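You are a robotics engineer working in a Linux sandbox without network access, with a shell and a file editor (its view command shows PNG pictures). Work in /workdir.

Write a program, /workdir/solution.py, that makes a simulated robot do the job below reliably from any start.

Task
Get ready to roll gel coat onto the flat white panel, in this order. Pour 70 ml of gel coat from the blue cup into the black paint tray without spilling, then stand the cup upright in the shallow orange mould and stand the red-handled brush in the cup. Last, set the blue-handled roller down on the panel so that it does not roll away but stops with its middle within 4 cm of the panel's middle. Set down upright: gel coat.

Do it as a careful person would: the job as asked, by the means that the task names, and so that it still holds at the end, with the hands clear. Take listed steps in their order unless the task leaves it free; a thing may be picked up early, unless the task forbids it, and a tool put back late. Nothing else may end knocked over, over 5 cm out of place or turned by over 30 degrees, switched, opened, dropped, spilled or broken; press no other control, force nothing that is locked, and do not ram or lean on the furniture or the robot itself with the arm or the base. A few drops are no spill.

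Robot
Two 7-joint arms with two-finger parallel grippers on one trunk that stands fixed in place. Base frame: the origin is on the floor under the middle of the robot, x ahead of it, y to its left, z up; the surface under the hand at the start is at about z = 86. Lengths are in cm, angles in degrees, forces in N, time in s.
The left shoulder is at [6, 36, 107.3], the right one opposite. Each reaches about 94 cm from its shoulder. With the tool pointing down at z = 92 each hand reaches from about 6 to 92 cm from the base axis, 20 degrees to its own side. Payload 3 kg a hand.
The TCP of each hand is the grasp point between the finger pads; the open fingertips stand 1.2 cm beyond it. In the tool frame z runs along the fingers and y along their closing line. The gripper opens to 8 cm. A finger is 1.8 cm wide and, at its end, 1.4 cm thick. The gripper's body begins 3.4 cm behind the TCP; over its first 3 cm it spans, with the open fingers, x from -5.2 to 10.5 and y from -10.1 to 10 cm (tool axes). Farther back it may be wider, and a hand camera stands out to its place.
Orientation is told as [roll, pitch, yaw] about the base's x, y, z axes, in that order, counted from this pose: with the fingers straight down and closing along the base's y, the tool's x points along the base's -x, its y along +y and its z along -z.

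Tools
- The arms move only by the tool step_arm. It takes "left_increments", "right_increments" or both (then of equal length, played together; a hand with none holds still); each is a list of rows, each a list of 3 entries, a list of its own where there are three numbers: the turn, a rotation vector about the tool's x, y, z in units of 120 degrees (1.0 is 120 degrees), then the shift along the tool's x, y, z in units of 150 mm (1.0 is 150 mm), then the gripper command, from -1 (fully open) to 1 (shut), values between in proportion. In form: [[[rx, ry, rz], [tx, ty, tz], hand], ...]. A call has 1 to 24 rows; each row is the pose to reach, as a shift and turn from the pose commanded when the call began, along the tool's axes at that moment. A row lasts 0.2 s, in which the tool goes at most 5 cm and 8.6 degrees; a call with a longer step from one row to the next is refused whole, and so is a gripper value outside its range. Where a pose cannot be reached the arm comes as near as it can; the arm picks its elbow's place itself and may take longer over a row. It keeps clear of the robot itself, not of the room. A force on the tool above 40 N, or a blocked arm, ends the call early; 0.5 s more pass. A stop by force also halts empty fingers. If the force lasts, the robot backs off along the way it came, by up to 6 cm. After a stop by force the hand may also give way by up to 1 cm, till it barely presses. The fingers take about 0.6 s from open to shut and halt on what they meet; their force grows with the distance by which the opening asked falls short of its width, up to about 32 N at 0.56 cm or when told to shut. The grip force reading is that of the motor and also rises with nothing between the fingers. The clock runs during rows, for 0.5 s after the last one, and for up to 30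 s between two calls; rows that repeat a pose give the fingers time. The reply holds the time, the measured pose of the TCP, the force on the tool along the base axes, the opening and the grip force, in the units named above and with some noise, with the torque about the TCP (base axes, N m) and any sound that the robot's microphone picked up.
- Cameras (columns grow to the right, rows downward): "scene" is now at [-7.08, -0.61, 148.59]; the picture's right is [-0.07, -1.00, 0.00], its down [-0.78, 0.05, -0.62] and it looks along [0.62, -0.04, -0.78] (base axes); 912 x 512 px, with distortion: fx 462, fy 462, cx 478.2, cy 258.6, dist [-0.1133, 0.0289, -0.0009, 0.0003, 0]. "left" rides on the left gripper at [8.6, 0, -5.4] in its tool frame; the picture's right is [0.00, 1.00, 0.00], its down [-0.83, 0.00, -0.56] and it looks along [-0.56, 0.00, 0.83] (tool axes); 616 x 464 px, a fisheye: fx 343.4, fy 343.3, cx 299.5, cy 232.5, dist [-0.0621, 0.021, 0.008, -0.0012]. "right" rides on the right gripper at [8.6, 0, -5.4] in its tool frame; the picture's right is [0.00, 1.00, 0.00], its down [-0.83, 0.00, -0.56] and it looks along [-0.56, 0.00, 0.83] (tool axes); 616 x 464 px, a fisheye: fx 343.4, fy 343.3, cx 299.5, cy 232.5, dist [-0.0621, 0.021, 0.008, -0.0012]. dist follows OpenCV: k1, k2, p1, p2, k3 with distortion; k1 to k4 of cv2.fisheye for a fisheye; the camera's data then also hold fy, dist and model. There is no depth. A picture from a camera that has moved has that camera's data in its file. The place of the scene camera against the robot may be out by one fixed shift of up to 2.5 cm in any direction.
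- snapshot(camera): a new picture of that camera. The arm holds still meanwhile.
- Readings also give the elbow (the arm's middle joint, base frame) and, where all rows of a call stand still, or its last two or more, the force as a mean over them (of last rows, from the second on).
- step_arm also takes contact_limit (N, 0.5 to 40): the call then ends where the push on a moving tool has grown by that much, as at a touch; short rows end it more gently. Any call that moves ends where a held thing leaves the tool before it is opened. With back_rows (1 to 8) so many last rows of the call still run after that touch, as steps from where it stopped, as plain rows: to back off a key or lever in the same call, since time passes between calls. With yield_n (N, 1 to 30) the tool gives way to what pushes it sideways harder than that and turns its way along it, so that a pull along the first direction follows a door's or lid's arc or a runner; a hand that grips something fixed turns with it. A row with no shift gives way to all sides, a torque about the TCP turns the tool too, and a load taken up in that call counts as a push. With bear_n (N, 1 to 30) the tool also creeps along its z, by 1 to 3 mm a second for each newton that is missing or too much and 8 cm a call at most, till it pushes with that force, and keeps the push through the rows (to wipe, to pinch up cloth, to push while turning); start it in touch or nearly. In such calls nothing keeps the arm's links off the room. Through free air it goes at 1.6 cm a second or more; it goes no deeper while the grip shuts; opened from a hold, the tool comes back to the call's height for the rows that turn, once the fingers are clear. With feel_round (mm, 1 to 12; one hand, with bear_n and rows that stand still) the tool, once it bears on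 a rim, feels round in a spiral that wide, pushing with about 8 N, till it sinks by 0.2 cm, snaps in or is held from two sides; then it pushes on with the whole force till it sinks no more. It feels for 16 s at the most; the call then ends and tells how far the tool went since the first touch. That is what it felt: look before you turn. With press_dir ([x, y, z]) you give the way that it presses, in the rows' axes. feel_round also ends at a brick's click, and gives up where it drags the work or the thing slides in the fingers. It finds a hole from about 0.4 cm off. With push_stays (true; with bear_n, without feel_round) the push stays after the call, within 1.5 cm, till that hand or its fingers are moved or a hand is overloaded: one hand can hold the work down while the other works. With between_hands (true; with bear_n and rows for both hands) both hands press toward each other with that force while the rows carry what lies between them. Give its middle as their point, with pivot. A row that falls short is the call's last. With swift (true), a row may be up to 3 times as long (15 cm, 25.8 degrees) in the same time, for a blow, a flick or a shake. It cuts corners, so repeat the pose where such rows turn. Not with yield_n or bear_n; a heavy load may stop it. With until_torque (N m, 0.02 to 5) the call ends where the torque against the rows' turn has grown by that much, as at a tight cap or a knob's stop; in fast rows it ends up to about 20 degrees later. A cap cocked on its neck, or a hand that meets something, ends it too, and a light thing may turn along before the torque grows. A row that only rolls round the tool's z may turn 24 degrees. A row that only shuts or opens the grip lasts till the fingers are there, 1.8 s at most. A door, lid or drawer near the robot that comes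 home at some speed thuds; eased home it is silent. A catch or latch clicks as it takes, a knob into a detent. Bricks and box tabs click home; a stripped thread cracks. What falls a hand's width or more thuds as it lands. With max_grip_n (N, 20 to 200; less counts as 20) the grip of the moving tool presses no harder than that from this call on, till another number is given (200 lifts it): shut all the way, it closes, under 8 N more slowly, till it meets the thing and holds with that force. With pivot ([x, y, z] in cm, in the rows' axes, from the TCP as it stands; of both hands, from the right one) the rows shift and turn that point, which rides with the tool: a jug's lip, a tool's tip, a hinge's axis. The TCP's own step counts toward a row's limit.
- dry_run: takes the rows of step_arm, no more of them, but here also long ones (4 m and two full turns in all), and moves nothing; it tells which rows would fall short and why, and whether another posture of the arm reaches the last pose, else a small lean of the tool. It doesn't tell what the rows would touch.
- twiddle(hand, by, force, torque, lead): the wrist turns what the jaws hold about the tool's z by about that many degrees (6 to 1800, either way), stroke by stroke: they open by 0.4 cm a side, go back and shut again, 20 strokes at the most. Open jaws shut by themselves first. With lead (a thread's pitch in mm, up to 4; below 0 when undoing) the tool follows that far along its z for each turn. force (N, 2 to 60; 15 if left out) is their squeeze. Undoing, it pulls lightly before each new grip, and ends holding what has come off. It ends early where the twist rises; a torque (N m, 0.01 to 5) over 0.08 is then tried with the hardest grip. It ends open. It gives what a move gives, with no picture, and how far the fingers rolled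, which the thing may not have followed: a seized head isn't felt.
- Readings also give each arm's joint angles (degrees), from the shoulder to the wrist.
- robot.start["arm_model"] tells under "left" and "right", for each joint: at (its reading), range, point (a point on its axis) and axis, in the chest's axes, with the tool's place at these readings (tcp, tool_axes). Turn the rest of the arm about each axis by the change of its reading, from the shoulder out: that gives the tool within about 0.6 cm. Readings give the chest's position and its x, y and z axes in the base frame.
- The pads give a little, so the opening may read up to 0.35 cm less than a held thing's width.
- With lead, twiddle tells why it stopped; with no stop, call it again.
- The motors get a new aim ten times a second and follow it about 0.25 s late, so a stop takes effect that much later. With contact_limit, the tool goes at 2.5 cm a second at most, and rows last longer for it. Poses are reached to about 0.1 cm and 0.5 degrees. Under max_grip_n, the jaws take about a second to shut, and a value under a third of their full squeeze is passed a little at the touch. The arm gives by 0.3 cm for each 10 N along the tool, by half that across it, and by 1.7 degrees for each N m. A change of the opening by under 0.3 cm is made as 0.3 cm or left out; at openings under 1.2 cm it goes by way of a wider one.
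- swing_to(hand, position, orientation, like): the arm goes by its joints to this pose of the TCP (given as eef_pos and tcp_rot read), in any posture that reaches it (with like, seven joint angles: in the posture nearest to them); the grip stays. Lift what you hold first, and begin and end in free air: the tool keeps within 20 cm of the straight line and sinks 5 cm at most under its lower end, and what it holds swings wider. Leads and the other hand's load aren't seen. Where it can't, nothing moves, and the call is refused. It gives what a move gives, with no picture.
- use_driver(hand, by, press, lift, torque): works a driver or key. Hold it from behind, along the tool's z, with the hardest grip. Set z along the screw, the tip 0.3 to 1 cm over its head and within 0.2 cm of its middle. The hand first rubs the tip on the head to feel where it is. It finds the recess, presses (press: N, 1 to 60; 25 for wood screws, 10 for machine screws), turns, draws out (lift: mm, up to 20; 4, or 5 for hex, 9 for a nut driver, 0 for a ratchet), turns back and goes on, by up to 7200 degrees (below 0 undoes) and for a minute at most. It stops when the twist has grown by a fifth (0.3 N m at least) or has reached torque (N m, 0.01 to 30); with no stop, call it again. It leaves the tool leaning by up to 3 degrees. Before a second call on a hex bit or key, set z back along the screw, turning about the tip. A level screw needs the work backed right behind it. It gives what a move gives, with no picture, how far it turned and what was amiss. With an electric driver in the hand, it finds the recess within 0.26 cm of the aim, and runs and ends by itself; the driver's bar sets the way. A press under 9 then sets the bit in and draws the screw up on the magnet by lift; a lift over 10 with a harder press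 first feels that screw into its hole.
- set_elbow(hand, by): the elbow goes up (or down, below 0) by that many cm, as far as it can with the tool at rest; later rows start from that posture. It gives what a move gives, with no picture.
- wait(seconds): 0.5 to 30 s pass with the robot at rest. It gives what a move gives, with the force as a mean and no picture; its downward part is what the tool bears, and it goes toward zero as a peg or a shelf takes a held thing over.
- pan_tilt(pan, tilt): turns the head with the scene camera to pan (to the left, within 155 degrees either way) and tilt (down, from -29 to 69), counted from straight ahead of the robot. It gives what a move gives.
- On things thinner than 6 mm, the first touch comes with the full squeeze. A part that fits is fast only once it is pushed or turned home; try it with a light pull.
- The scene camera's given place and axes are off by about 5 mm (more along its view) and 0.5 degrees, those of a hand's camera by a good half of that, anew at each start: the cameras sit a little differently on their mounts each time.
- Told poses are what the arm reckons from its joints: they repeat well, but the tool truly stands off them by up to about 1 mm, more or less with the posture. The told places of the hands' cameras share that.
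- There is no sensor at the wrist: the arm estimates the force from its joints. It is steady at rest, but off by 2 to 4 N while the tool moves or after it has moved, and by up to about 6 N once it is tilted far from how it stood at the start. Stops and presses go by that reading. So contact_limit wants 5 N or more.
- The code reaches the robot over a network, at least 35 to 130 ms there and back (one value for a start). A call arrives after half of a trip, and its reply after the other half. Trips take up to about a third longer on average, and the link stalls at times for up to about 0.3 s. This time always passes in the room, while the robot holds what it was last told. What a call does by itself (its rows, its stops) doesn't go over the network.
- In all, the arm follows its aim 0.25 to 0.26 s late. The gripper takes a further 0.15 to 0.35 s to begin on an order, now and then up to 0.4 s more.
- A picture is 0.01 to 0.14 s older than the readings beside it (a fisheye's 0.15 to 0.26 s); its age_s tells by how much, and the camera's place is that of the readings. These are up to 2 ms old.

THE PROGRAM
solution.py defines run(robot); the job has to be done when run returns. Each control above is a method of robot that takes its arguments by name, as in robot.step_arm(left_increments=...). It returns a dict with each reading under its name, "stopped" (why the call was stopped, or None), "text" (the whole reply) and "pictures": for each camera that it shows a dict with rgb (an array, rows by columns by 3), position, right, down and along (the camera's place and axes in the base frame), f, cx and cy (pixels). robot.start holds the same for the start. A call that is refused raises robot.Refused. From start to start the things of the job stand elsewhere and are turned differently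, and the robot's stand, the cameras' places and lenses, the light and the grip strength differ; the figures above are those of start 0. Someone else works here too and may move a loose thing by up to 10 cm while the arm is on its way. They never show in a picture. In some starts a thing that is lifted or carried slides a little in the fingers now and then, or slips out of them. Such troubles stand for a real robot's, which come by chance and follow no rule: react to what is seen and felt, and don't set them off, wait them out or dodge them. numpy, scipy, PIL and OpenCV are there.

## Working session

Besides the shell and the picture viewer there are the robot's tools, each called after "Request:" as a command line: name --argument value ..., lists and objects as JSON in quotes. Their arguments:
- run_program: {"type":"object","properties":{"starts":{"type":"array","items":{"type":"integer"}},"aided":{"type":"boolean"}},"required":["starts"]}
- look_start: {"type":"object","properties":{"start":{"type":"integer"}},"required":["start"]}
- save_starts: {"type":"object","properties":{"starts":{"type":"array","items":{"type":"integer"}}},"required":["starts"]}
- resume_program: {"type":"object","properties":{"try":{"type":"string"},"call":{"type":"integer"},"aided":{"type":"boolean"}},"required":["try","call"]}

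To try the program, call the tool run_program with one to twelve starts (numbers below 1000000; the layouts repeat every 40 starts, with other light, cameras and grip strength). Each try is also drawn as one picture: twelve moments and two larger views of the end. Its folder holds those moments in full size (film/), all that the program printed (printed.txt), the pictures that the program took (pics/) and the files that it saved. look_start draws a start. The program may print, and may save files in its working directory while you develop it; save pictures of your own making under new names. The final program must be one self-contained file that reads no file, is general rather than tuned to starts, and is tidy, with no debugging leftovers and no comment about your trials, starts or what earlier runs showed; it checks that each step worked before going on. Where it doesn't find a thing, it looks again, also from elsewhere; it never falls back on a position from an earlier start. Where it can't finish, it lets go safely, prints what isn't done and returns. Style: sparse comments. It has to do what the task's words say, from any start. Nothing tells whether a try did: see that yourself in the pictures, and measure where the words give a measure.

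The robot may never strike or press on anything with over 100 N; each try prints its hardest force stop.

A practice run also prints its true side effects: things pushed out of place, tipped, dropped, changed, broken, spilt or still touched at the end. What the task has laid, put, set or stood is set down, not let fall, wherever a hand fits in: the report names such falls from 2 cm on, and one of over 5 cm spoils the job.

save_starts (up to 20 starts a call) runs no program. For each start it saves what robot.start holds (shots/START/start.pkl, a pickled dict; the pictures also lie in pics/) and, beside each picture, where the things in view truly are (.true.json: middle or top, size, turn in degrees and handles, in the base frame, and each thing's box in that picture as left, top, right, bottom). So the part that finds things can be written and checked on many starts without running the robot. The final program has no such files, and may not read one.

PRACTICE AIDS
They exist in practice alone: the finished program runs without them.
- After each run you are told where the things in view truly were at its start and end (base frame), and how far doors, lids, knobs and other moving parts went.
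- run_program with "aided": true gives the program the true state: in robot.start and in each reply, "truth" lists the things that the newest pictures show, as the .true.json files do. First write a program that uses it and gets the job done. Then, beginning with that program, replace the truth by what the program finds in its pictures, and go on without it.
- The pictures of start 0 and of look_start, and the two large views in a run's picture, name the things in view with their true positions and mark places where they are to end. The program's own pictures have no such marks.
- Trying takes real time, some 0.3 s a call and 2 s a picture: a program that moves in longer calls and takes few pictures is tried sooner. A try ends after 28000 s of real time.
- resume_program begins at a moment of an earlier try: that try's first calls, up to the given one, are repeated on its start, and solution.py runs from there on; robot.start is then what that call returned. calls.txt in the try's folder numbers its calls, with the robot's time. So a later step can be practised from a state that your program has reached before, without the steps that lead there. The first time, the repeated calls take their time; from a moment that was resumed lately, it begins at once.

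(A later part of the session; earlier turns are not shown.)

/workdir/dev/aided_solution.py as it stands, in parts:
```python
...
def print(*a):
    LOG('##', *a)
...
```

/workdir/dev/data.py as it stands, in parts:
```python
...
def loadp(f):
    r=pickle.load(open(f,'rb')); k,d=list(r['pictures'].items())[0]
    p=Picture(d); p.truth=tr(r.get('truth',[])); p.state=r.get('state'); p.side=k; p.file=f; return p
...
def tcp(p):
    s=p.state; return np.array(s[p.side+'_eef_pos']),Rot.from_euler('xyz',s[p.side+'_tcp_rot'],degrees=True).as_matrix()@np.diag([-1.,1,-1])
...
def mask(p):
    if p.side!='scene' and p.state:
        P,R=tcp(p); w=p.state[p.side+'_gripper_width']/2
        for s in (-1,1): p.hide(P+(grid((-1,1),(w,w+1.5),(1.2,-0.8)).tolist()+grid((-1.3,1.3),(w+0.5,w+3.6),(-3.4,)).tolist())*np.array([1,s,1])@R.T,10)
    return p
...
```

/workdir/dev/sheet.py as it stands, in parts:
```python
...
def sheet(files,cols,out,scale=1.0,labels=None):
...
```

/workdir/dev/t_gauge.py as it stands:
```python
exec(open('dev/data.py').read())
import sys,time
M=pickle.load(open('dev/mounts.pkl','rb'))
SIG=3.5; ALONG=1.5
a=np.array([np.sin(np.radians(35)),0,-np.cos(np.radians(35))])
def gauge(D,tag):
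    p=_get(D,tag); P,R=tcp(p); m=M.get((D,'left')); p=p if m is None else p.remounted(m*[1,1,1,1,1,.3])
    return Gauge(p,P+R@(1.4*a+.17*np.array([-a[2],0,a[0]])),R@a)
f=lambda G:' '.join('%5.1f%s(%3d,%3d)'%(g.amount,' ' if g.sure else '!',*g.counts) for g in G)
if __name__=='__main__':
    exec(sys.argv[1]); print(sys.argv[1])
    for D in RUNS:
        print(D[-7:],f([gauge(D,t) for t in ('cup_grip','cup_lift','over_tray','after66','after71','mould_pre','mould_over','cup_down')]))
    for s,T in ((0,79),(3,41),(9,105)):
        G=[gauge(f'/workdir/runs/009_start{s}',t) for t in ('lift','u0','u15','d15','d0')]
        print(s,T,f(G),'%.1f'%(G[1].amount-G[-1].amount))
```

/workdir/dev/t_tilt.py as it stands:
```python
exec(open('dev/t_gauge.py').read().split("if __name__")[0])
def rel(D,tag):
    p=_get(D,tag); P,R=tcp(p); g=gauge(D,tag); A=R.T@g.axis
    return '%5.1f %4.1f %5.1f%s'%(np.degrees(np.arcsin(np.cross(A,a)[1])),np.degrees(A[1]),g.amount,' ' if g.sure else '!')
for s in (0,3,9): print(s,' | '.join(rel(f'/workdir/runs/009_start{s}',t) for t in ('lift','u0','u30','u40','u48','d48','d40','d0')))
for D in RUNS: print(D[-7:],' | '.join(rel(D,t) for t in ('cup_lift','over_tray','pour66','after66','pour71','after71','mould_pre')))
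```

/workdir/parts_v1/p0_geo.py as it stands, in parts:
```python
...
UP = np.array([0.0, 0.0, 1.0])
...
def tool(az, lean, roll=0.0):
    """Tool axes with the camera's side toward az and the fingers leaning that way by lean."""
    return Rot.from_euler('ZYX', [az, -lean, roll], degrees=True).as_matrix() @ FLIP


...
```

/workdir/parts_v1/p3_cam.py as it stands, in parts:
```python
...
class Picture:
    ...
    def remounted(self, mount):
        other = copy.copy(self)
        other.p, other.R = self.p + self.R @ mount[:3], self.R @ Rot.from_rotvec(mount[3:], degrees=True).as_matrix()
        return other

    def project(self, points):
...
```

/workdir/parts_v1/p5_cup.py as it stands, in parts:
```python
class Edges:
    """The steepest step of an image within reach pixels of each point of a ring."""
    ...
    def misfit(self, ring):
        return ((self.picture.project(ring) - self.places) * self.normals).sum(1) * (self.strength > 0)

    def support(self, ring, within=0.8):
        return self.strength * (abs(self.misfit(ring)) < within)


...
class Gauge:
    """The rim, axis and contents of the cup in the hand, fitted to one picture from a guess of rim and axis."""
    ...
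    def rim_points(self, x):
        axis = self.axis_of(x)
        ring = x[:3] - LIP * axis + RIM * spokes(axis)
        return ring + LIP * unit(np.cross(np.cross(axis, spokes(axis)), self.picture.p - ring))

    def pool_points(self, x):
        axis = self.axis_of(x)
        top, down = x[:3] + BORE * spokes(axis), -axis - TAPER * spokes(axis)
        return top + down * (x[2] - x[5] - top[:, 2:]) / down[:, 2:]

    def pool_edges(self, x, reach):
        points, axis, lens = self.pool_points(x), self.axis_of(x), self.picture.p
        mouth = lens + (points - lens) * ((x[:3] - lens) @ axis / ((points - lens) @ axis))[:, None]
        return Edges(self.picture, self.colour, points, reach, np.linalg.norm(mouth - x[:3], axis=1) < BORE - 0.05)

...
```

View /workdir/dev/a.png

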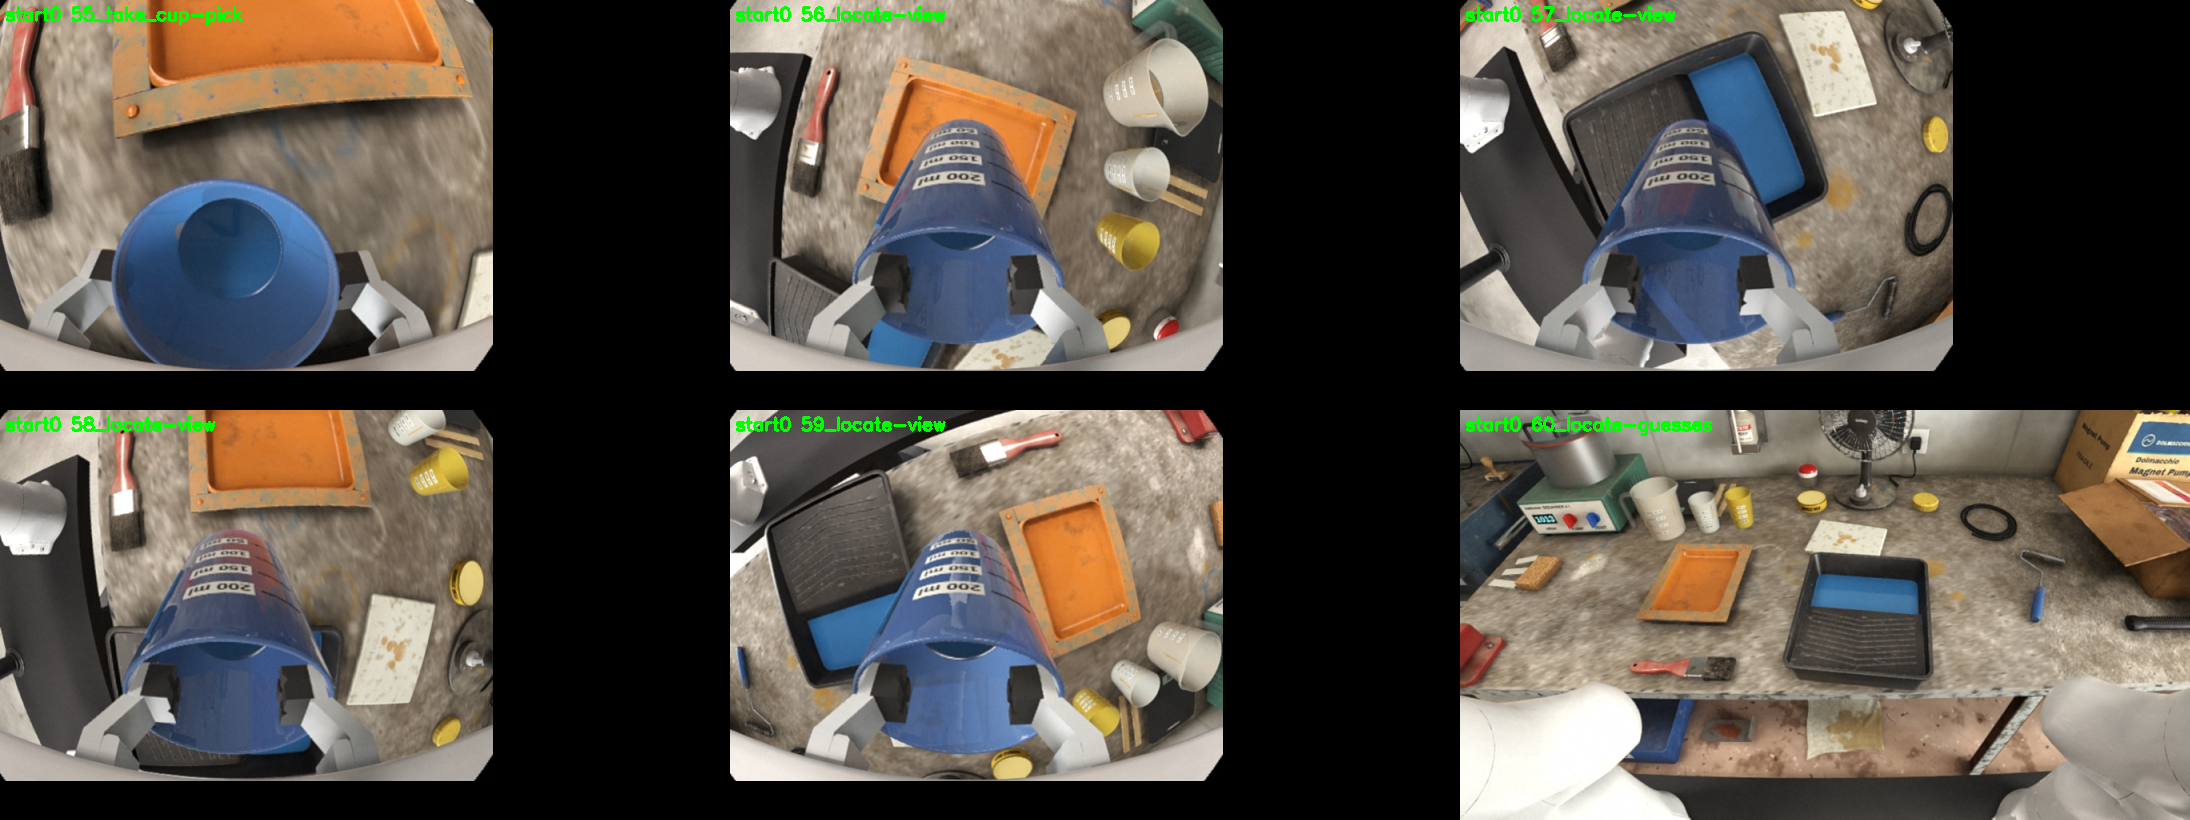

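```bash
cd /workdir; cat >> dev/data.py <<'EOF'
def logmount(D,side='left'):
    ms=[]
    L=open(f'{D}/log.txt').read().split('\n')
    for i,l in enumerate(L):
        if 'camera_mount [' in l and side in L[i-1]: ms.append(np.array(l.split('camera_mount [')[1].split(']')[0].split(),float))
    return ms[-1] if ms else np.zeros(6)
def num(D,n):
    D=D if D[0]=='/' else '/workdir/runs/'+D
    p=loadp(sorted(glob.glob(f'{D}/{int(n):02d}_*.pkl'))[0])
    if p.side!='scene': p=p.remounted(logmount(D,p.side))
    return mask(p)
def cupguess(p):
    P,R=tcp(p); R0=tool(0,35); ax=R@R0.T@UP
    return P+R@R0.T@np.array([0.17,0,1.7]),ax
EOF
cat > dev/t_g2.py <<'EOF'
import sys; exec(open('/workdir/dev/data.py').read()); sys.path.insert(0,'/workdir/dev'); from sheet import sheet
ims=[]
for a in sys.argv[1:]:
  D,ns=a.split(':')
  for n in ns.split(','):
    p=num(D,n); g=Gauge(p,*cupguess(p)); print(n,g.amount,g.counts,g.axis,g.guess)
    im=cv2.resize(p.rgb[130:,100:500,::-1].astype(np.uint8),None,fx=2,fy=2,interpolation=cv2.INTER_CUBIC)
    rim=Edges(p,g.bluish,g.rim_points(g.x),3); pool=g.pool_edges(g.x,3)
    for e,pts in ((rim,g.rim_points(g.x)),(pool,g.pool_points(g.x))):
        s=e.support(pts)
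        for uv,pl,si,st in zip(p.project(pts),e.places,s,e.strength):
            if st>0: cv2.circle(im,tuple(((pl-[100,130])*2+0.5).round().astype(int)),1,(0,255,0) if si>0 else (0,0,255),-1)
            im[tuple(np.clip(((uv-[100,130])*2+0.5).round().astype(int)[::-1],0,[667,799]))]=(0,255,255)
    print(np.round(rim.misfit(g.rim_points(g.x))[rim.strength>0],1))
    ims.append(im)
sheet(ims,2,'/workdir/dev/a.png')
EOF
python dev/t_g2.py 012_start0:13,15,16,20
```

```text
13 134.69010539667542 (np.int64(57), np.int64(165)) [0.01 0.01 1.  ] [0.01 0.02 1.  ]
[ 0.2  0.1  0.1  0.   0.   0.   0.   0.   0.   0.   0.   0.   0.   0.   0.  -0.  -0.  -0.  -0.  -0.  -0.  -0.  -0.  -0.  -0.  -0.  -0.  -0.  -0.  -0.  -0.  -0.  -0.  -0.  -0.  -0.  -0.  -0.  -0.
 -0.  -0.  -0.  -0.  -0.  -0.  -0.  -0.   0.   0.   0.   0.1  0.1  0.2  0.2  0.2 -0.3 -0.3]
15 141.5537861267178 (np.int64(34), np.int64(144)) [0.46 0.55 0.7 ] [0.45 0.55 0.7 ]
[-0.5 -0.3 -0.2 -0.1  0.   0.1  0.2  0.2  0.3  0.3  0.3  0.5  0.5  0.6  0.7  0.8  0.8  0.8  0.9  1.   1.   1.   0.9  0.9  0.9  0.9  0.9  0.9  0.8  0.8  0.8  0.8  0.8  0.7  0.7  0.5  0.5  0.4  0.3
  0.2  0.2  0.  -0.  -0.2 -0.2 -0.3 -0.5 -0.6 -0.8 -1.  -1.1 -1.3 -1.4 -1.5 -1.7 -1.8 -2.9 -2.9 -2.9 -2.9 -2.9]
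16 68.1740758920222 (np.int64(24), np.int64(133)) [-0.03 -0.    1.  ] [0.   0.02 1.  ]
[ 2.2  1.9  1.5  1.2  1.   0.7  0.5  0.2 -0.1 -0.3 -0.5 -0.6 -0.7 -0.8 -0.8 -0.8 -1.  -1.  -0.8 -0.8 -0.5 -0.3 -0.   0.2  0.4  0.5  0.7  0.9  1.   1.2  1.5  1.5  1.8  2.   2.4  0.8  0.8  0.7  0.7
 -2.4 -2.4 -2.4 -2.3 -2.1 -1.9 -1.5 -1.2 -0.8 -0.5 -0.2  0.1  0.3  0. ]
20 53.964834101522825 (np.int64(25), np.int64(91)) [0.12 0.21 0.97] [0.16 0.22 0.96]
[ 1.8  1.4  1.   0.7  0.4  0.1 -0.  -0.2 -0.3 -0.4 -0.5 -0.5 -0.5 -0.4 -0.3 -0.3 -0.2 -0.   0.1  0.3  0.5  0.7  0.9  1.2  1.5  1.8  2.1  2.3  2.5  2.6  2.7 -2.7 -2.7 -2.6 -2.6 -2.5 -2.5 -2.3 -2.1
 -1.9 -1.5 -1.2 -0.9 -0.5 -0.3  0.   0.3  0.6  0.8  1.2  1.5  1.7 -0.3]
```

View /workdir/dev/a.png

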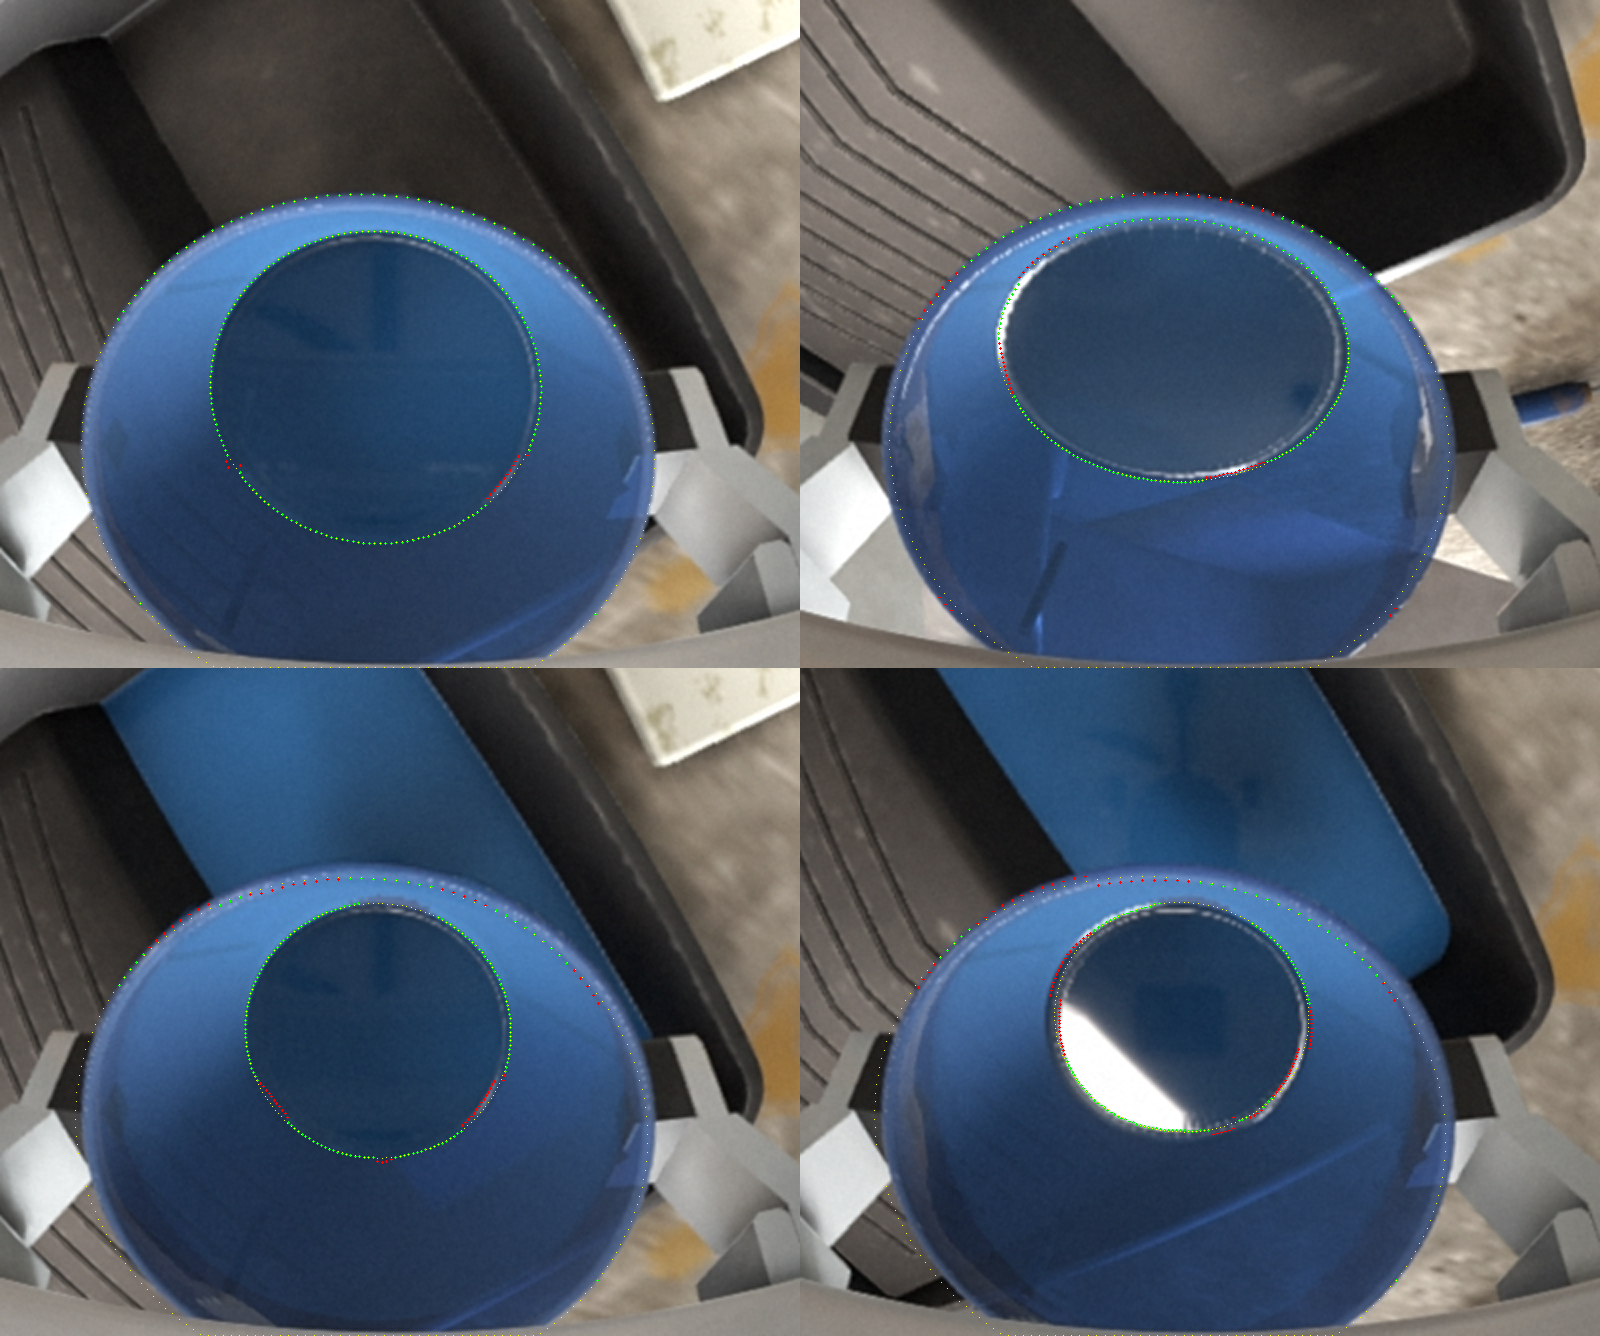

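```bash
cd /workdir; grep -n 'get(' dev/t_gauge.py dev/t_tilt.py dev/t_held.py | head; sed -i 's/^def num(D,n):/def num(D,n,m=True):/; s/    return mask(p)$/    return mask(p) if m else p/' dev/data.py; sed -i 's/p=num(D,n);/p=num(D,n,False);/; s/^    print(np.round.*$//' dev/t_g2.py; python dev/t_g2.py 012_start0:11,13,14,15,16,17,18,19,20,21,28,30,31,32,33,34,35;  python dev/t_g2.py 012_start0:13,15,16,20 >/dev/null
```

```text
dev/t_gauge.py:7:    p=_get(D,tag); P,R=tcp(p); m=M.get((D,'left')); p=p if m is None else p.remounted(m*[1,1,1,1,1,.3])
dev/t_tilt.py:3:    p=_get(D,tag); P,R=tcp(p); g=gauge(D,tag); A=R.T@g.axis
dev/t_held.py:9:    g=get(D,'brush_grip'); P,R=tcp(g); t=g.truth['brush']
dev/t_held.py:13:        p=_get(D,tag); p=p.remounted(M[D,p.side]*[1,1,1,1,1,.3]); P,R=tcp(p); t=p.truth.get('brush')
11 133.94196609207742 (np.int64(123), np.int64(145)) [ 0.   -0.02  1.  ] [-0.   -0.01  1.  ]
13 134.71112421680743 (np.int64(123), np.int64(165)) [0.01 0.01 1.  ] [0.01 0.02 1.  ]
14 134.57839601140617 (np.int64(123), np.int64(160)) [-0.    0.01  1.  ] [0.   0.02 1.  ]
15 136.30393429439366 (np.int64(124), np.int64(107)) [0.46 0.55 0.7 ] [0.45 0.55 0.7 ]
16 69.56716908529707 (np.int64(60), np.int64(136)) [-0.02 -0.02  1.  ] [0.   0.02 1.  ]
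17 69.2080836824844 (np.int64(61), np.int64(122)) [-0.02 -0.02  1.  ] [0.   0.02 1.  ]
18 69.36389836807251 (np.int64(60), np.int64(122)) [0.07 0.09 0.99] [0.09 0.13 0.99]
19 65.80723211519046 (np.int64(117), np.int64(108)) [ 0.   -0.01  1.  ] [0.01 0.01 1.  ]
20 55.66470996284868 (np.int64(57), np.int64(85)) [0.13 0.19 0.97] [0.16 0.22 0.96]
21 70.07464261303059 (np.int64(114), np.int64(133)) [0.11 0.14 0.98] [0.12 0.15 0.98]
28 69.0752108455936 (np.int64(113), np.int64(155)) [ 0.01 -0.    1.  ] [-0.  0.  1.]
30 69.52076196115513 (np.int64(62), np.int64(151)) [-0.02 -0.02  1.  ] [-0.01  0.01  1.  ]
31 68.80763407710863 (np.int64(61), np.int64(139)) [-0.02 -0.02  1.  ] [-0.01  0.01  1.  ]
32 69.36738258549384 (np.int64(60), np.int64(146)) [0.07 0.08 0.99] [0.09 0.11 0.99]
33 67.45322466912769 (np.int64(60), np.int64(131)) [-0.02 -0.02  1.  ] [-0.    0.01  1.  ]
34 54.9174714535958 (np.int64(56), np.int64(95)) [0.13 0.18 0.97] [0.16 0.2  0.97]
35 69.78832421894627 (np.int64(113), np.int64(139)) [0.12 0.13 0.98] [0.11 0.14 0.98]
```

View /workdir/dev/a.png

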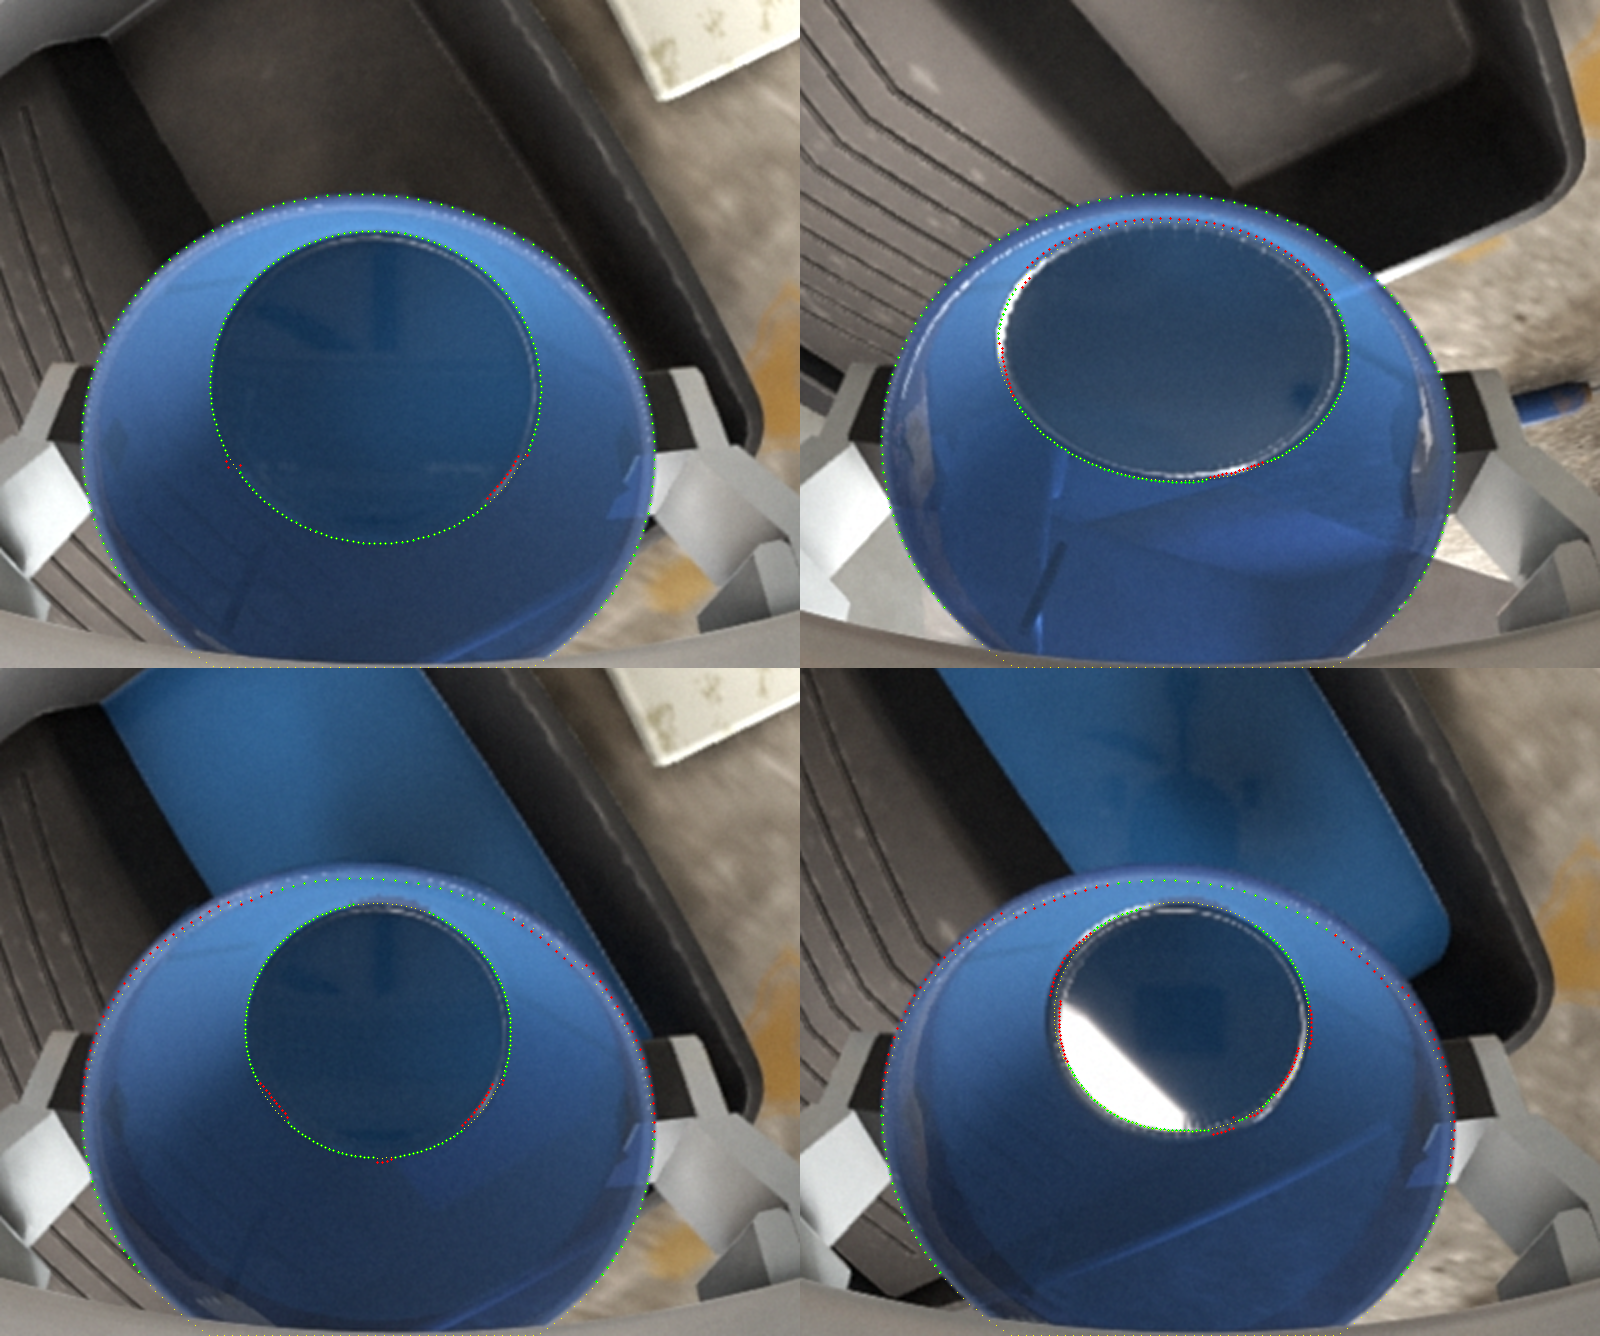

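```bash
cd /workdir; python - <<'EOF'
exec(open('/workdir/dev/data.py').read())
for n,u in ((13,290),(16,300),(20,320)):
    p=num('012_start0',n,False); print(n); print(p.rgb[220:242,u-3:u+3].mean(1).round().T)
EOF
cat dev/t_gauge.py; cat dev/t_tilt.py
```

```text
13
[[ 51.  50.  51.  51.  50.  48.  50.  61.  76.  80.  85.  93. 107. 117. 120. 106.  96.  92.  90.  92.  92.  93.]
 [ 47.  46.  47.  46.  46.  47.  53.  73.  95. 105. 114. 126. 142. 154. 160. 151. 146. 147. 148. 150. 151. 153.]
 [ 43.  42.  42.  42.  44.  48.  65. 100. 137. 156. 170. 182. 198. 210. 216. 208. 205. 208. 210. 213. 214. 217.]]
16
[[ 32.  33.  31.  30.  29.  28.  26.  29.  37.  50.  57.  65.  78.  87.  89.  89.  85.  77.  75.  78.  81.  84.]
 [ 59.  59.  58.  58.  56.  54.  51.  53.  60.  75.  86.  96. 111. 123. 128. 131. 131. 128. 130. 133. 136. 139.]
 [ 85.  84.  84.  84.  83.  82.  79.  83.  94. 116. 132. 146. 164. 176. 181. 186. 186. 185. 188. 192. 195. 198.]]
20
[[ 38.  38.  37.  36.  37.  37.  35.  34.  35.  36.  38.  41.  49.  55.  60.  66.  76.  86.  94.  98.  97.  92.]
 [ 69.  68.  68.  69.  70.  70.  70.  70.  71.  71.  71.  70.  74.  79.  84.  90. 102. 115. 124. 130. 134. 134.]
 [101. 102. 102. 103. 104. 105. 105. 105. 106. 108. 108. 109. 116. 125. 134. 142. 155. 167. 176. 184. 188. 190.]]
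exec(open('dev/data.py').read())
import sys,time
M=pickle.load(open('dev/mounts.pkl','rb'))
SIG=3.5; ALONG=1.5
a=np.array([np.sin(np.radians(35)),0,-np.cos(np.radians(35))])
def gauge(D,tag):
    p=_get(D,tag); P,R=tcp(p); m=M.get((D,'left')); p=p if m is None else p.remounted(m*[1,1,1,1,1,.3])
    return Gauge(p,P+R@(1.4*a+.17*np.array([-a[2],0,a[0]])),R@a)
f=lambda G:' '.join('%5.1f%s(%3d,%3d)'%(g.amount,' ' if g.sure else '!',*g.counts) for g in G)
if __name__=='__main__':
    exec(sys.argv[1]); print(sys.argv[1])
    for D in RUNS:
        print(D[-7:],f([gauge(D,t) for t in ('cup_grip','cup_lift','over_tray','after66','after71','mould_pre','mould_over','cup_down')]))
    for s,T in ((0,79),(3,41),(9,105)):
        G=[gauge(f'/workdir/runs/009_start{s}',t) for t in ('lift','u0','u15','d15','d0')]
        print(s,T,f(G),'%.1f'%(G[1].amount-G[-1].amount))
exec(open('dev/t_gauge.py').read().split("if __name__")[0])
def rel(D,tag):
    p=_get(D,tag); P,R=tcp(p); g=gauge(D,tag); A=R.T@g.axis
    return '%5.1f %4.1f %5.1f%s'%(np.degrees(np.arcsin(np.cross(A,a)[1])),np.degrees(A[1]),g.amount,' ' if g.sure else '!')
for s in (0,3,9): print(s,' | '.join(rel(f'/workdir/runs/009_start{s}',t) for t in ('lift','u0','u30','u40','u48','d48','d40','d0')))
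for D in RUNS: print(D[-7:],' | '.join(rel(D,t) for t in ('cup_lift','over_tray','pour66','after66','pour71','after71','mould_pre')))
```

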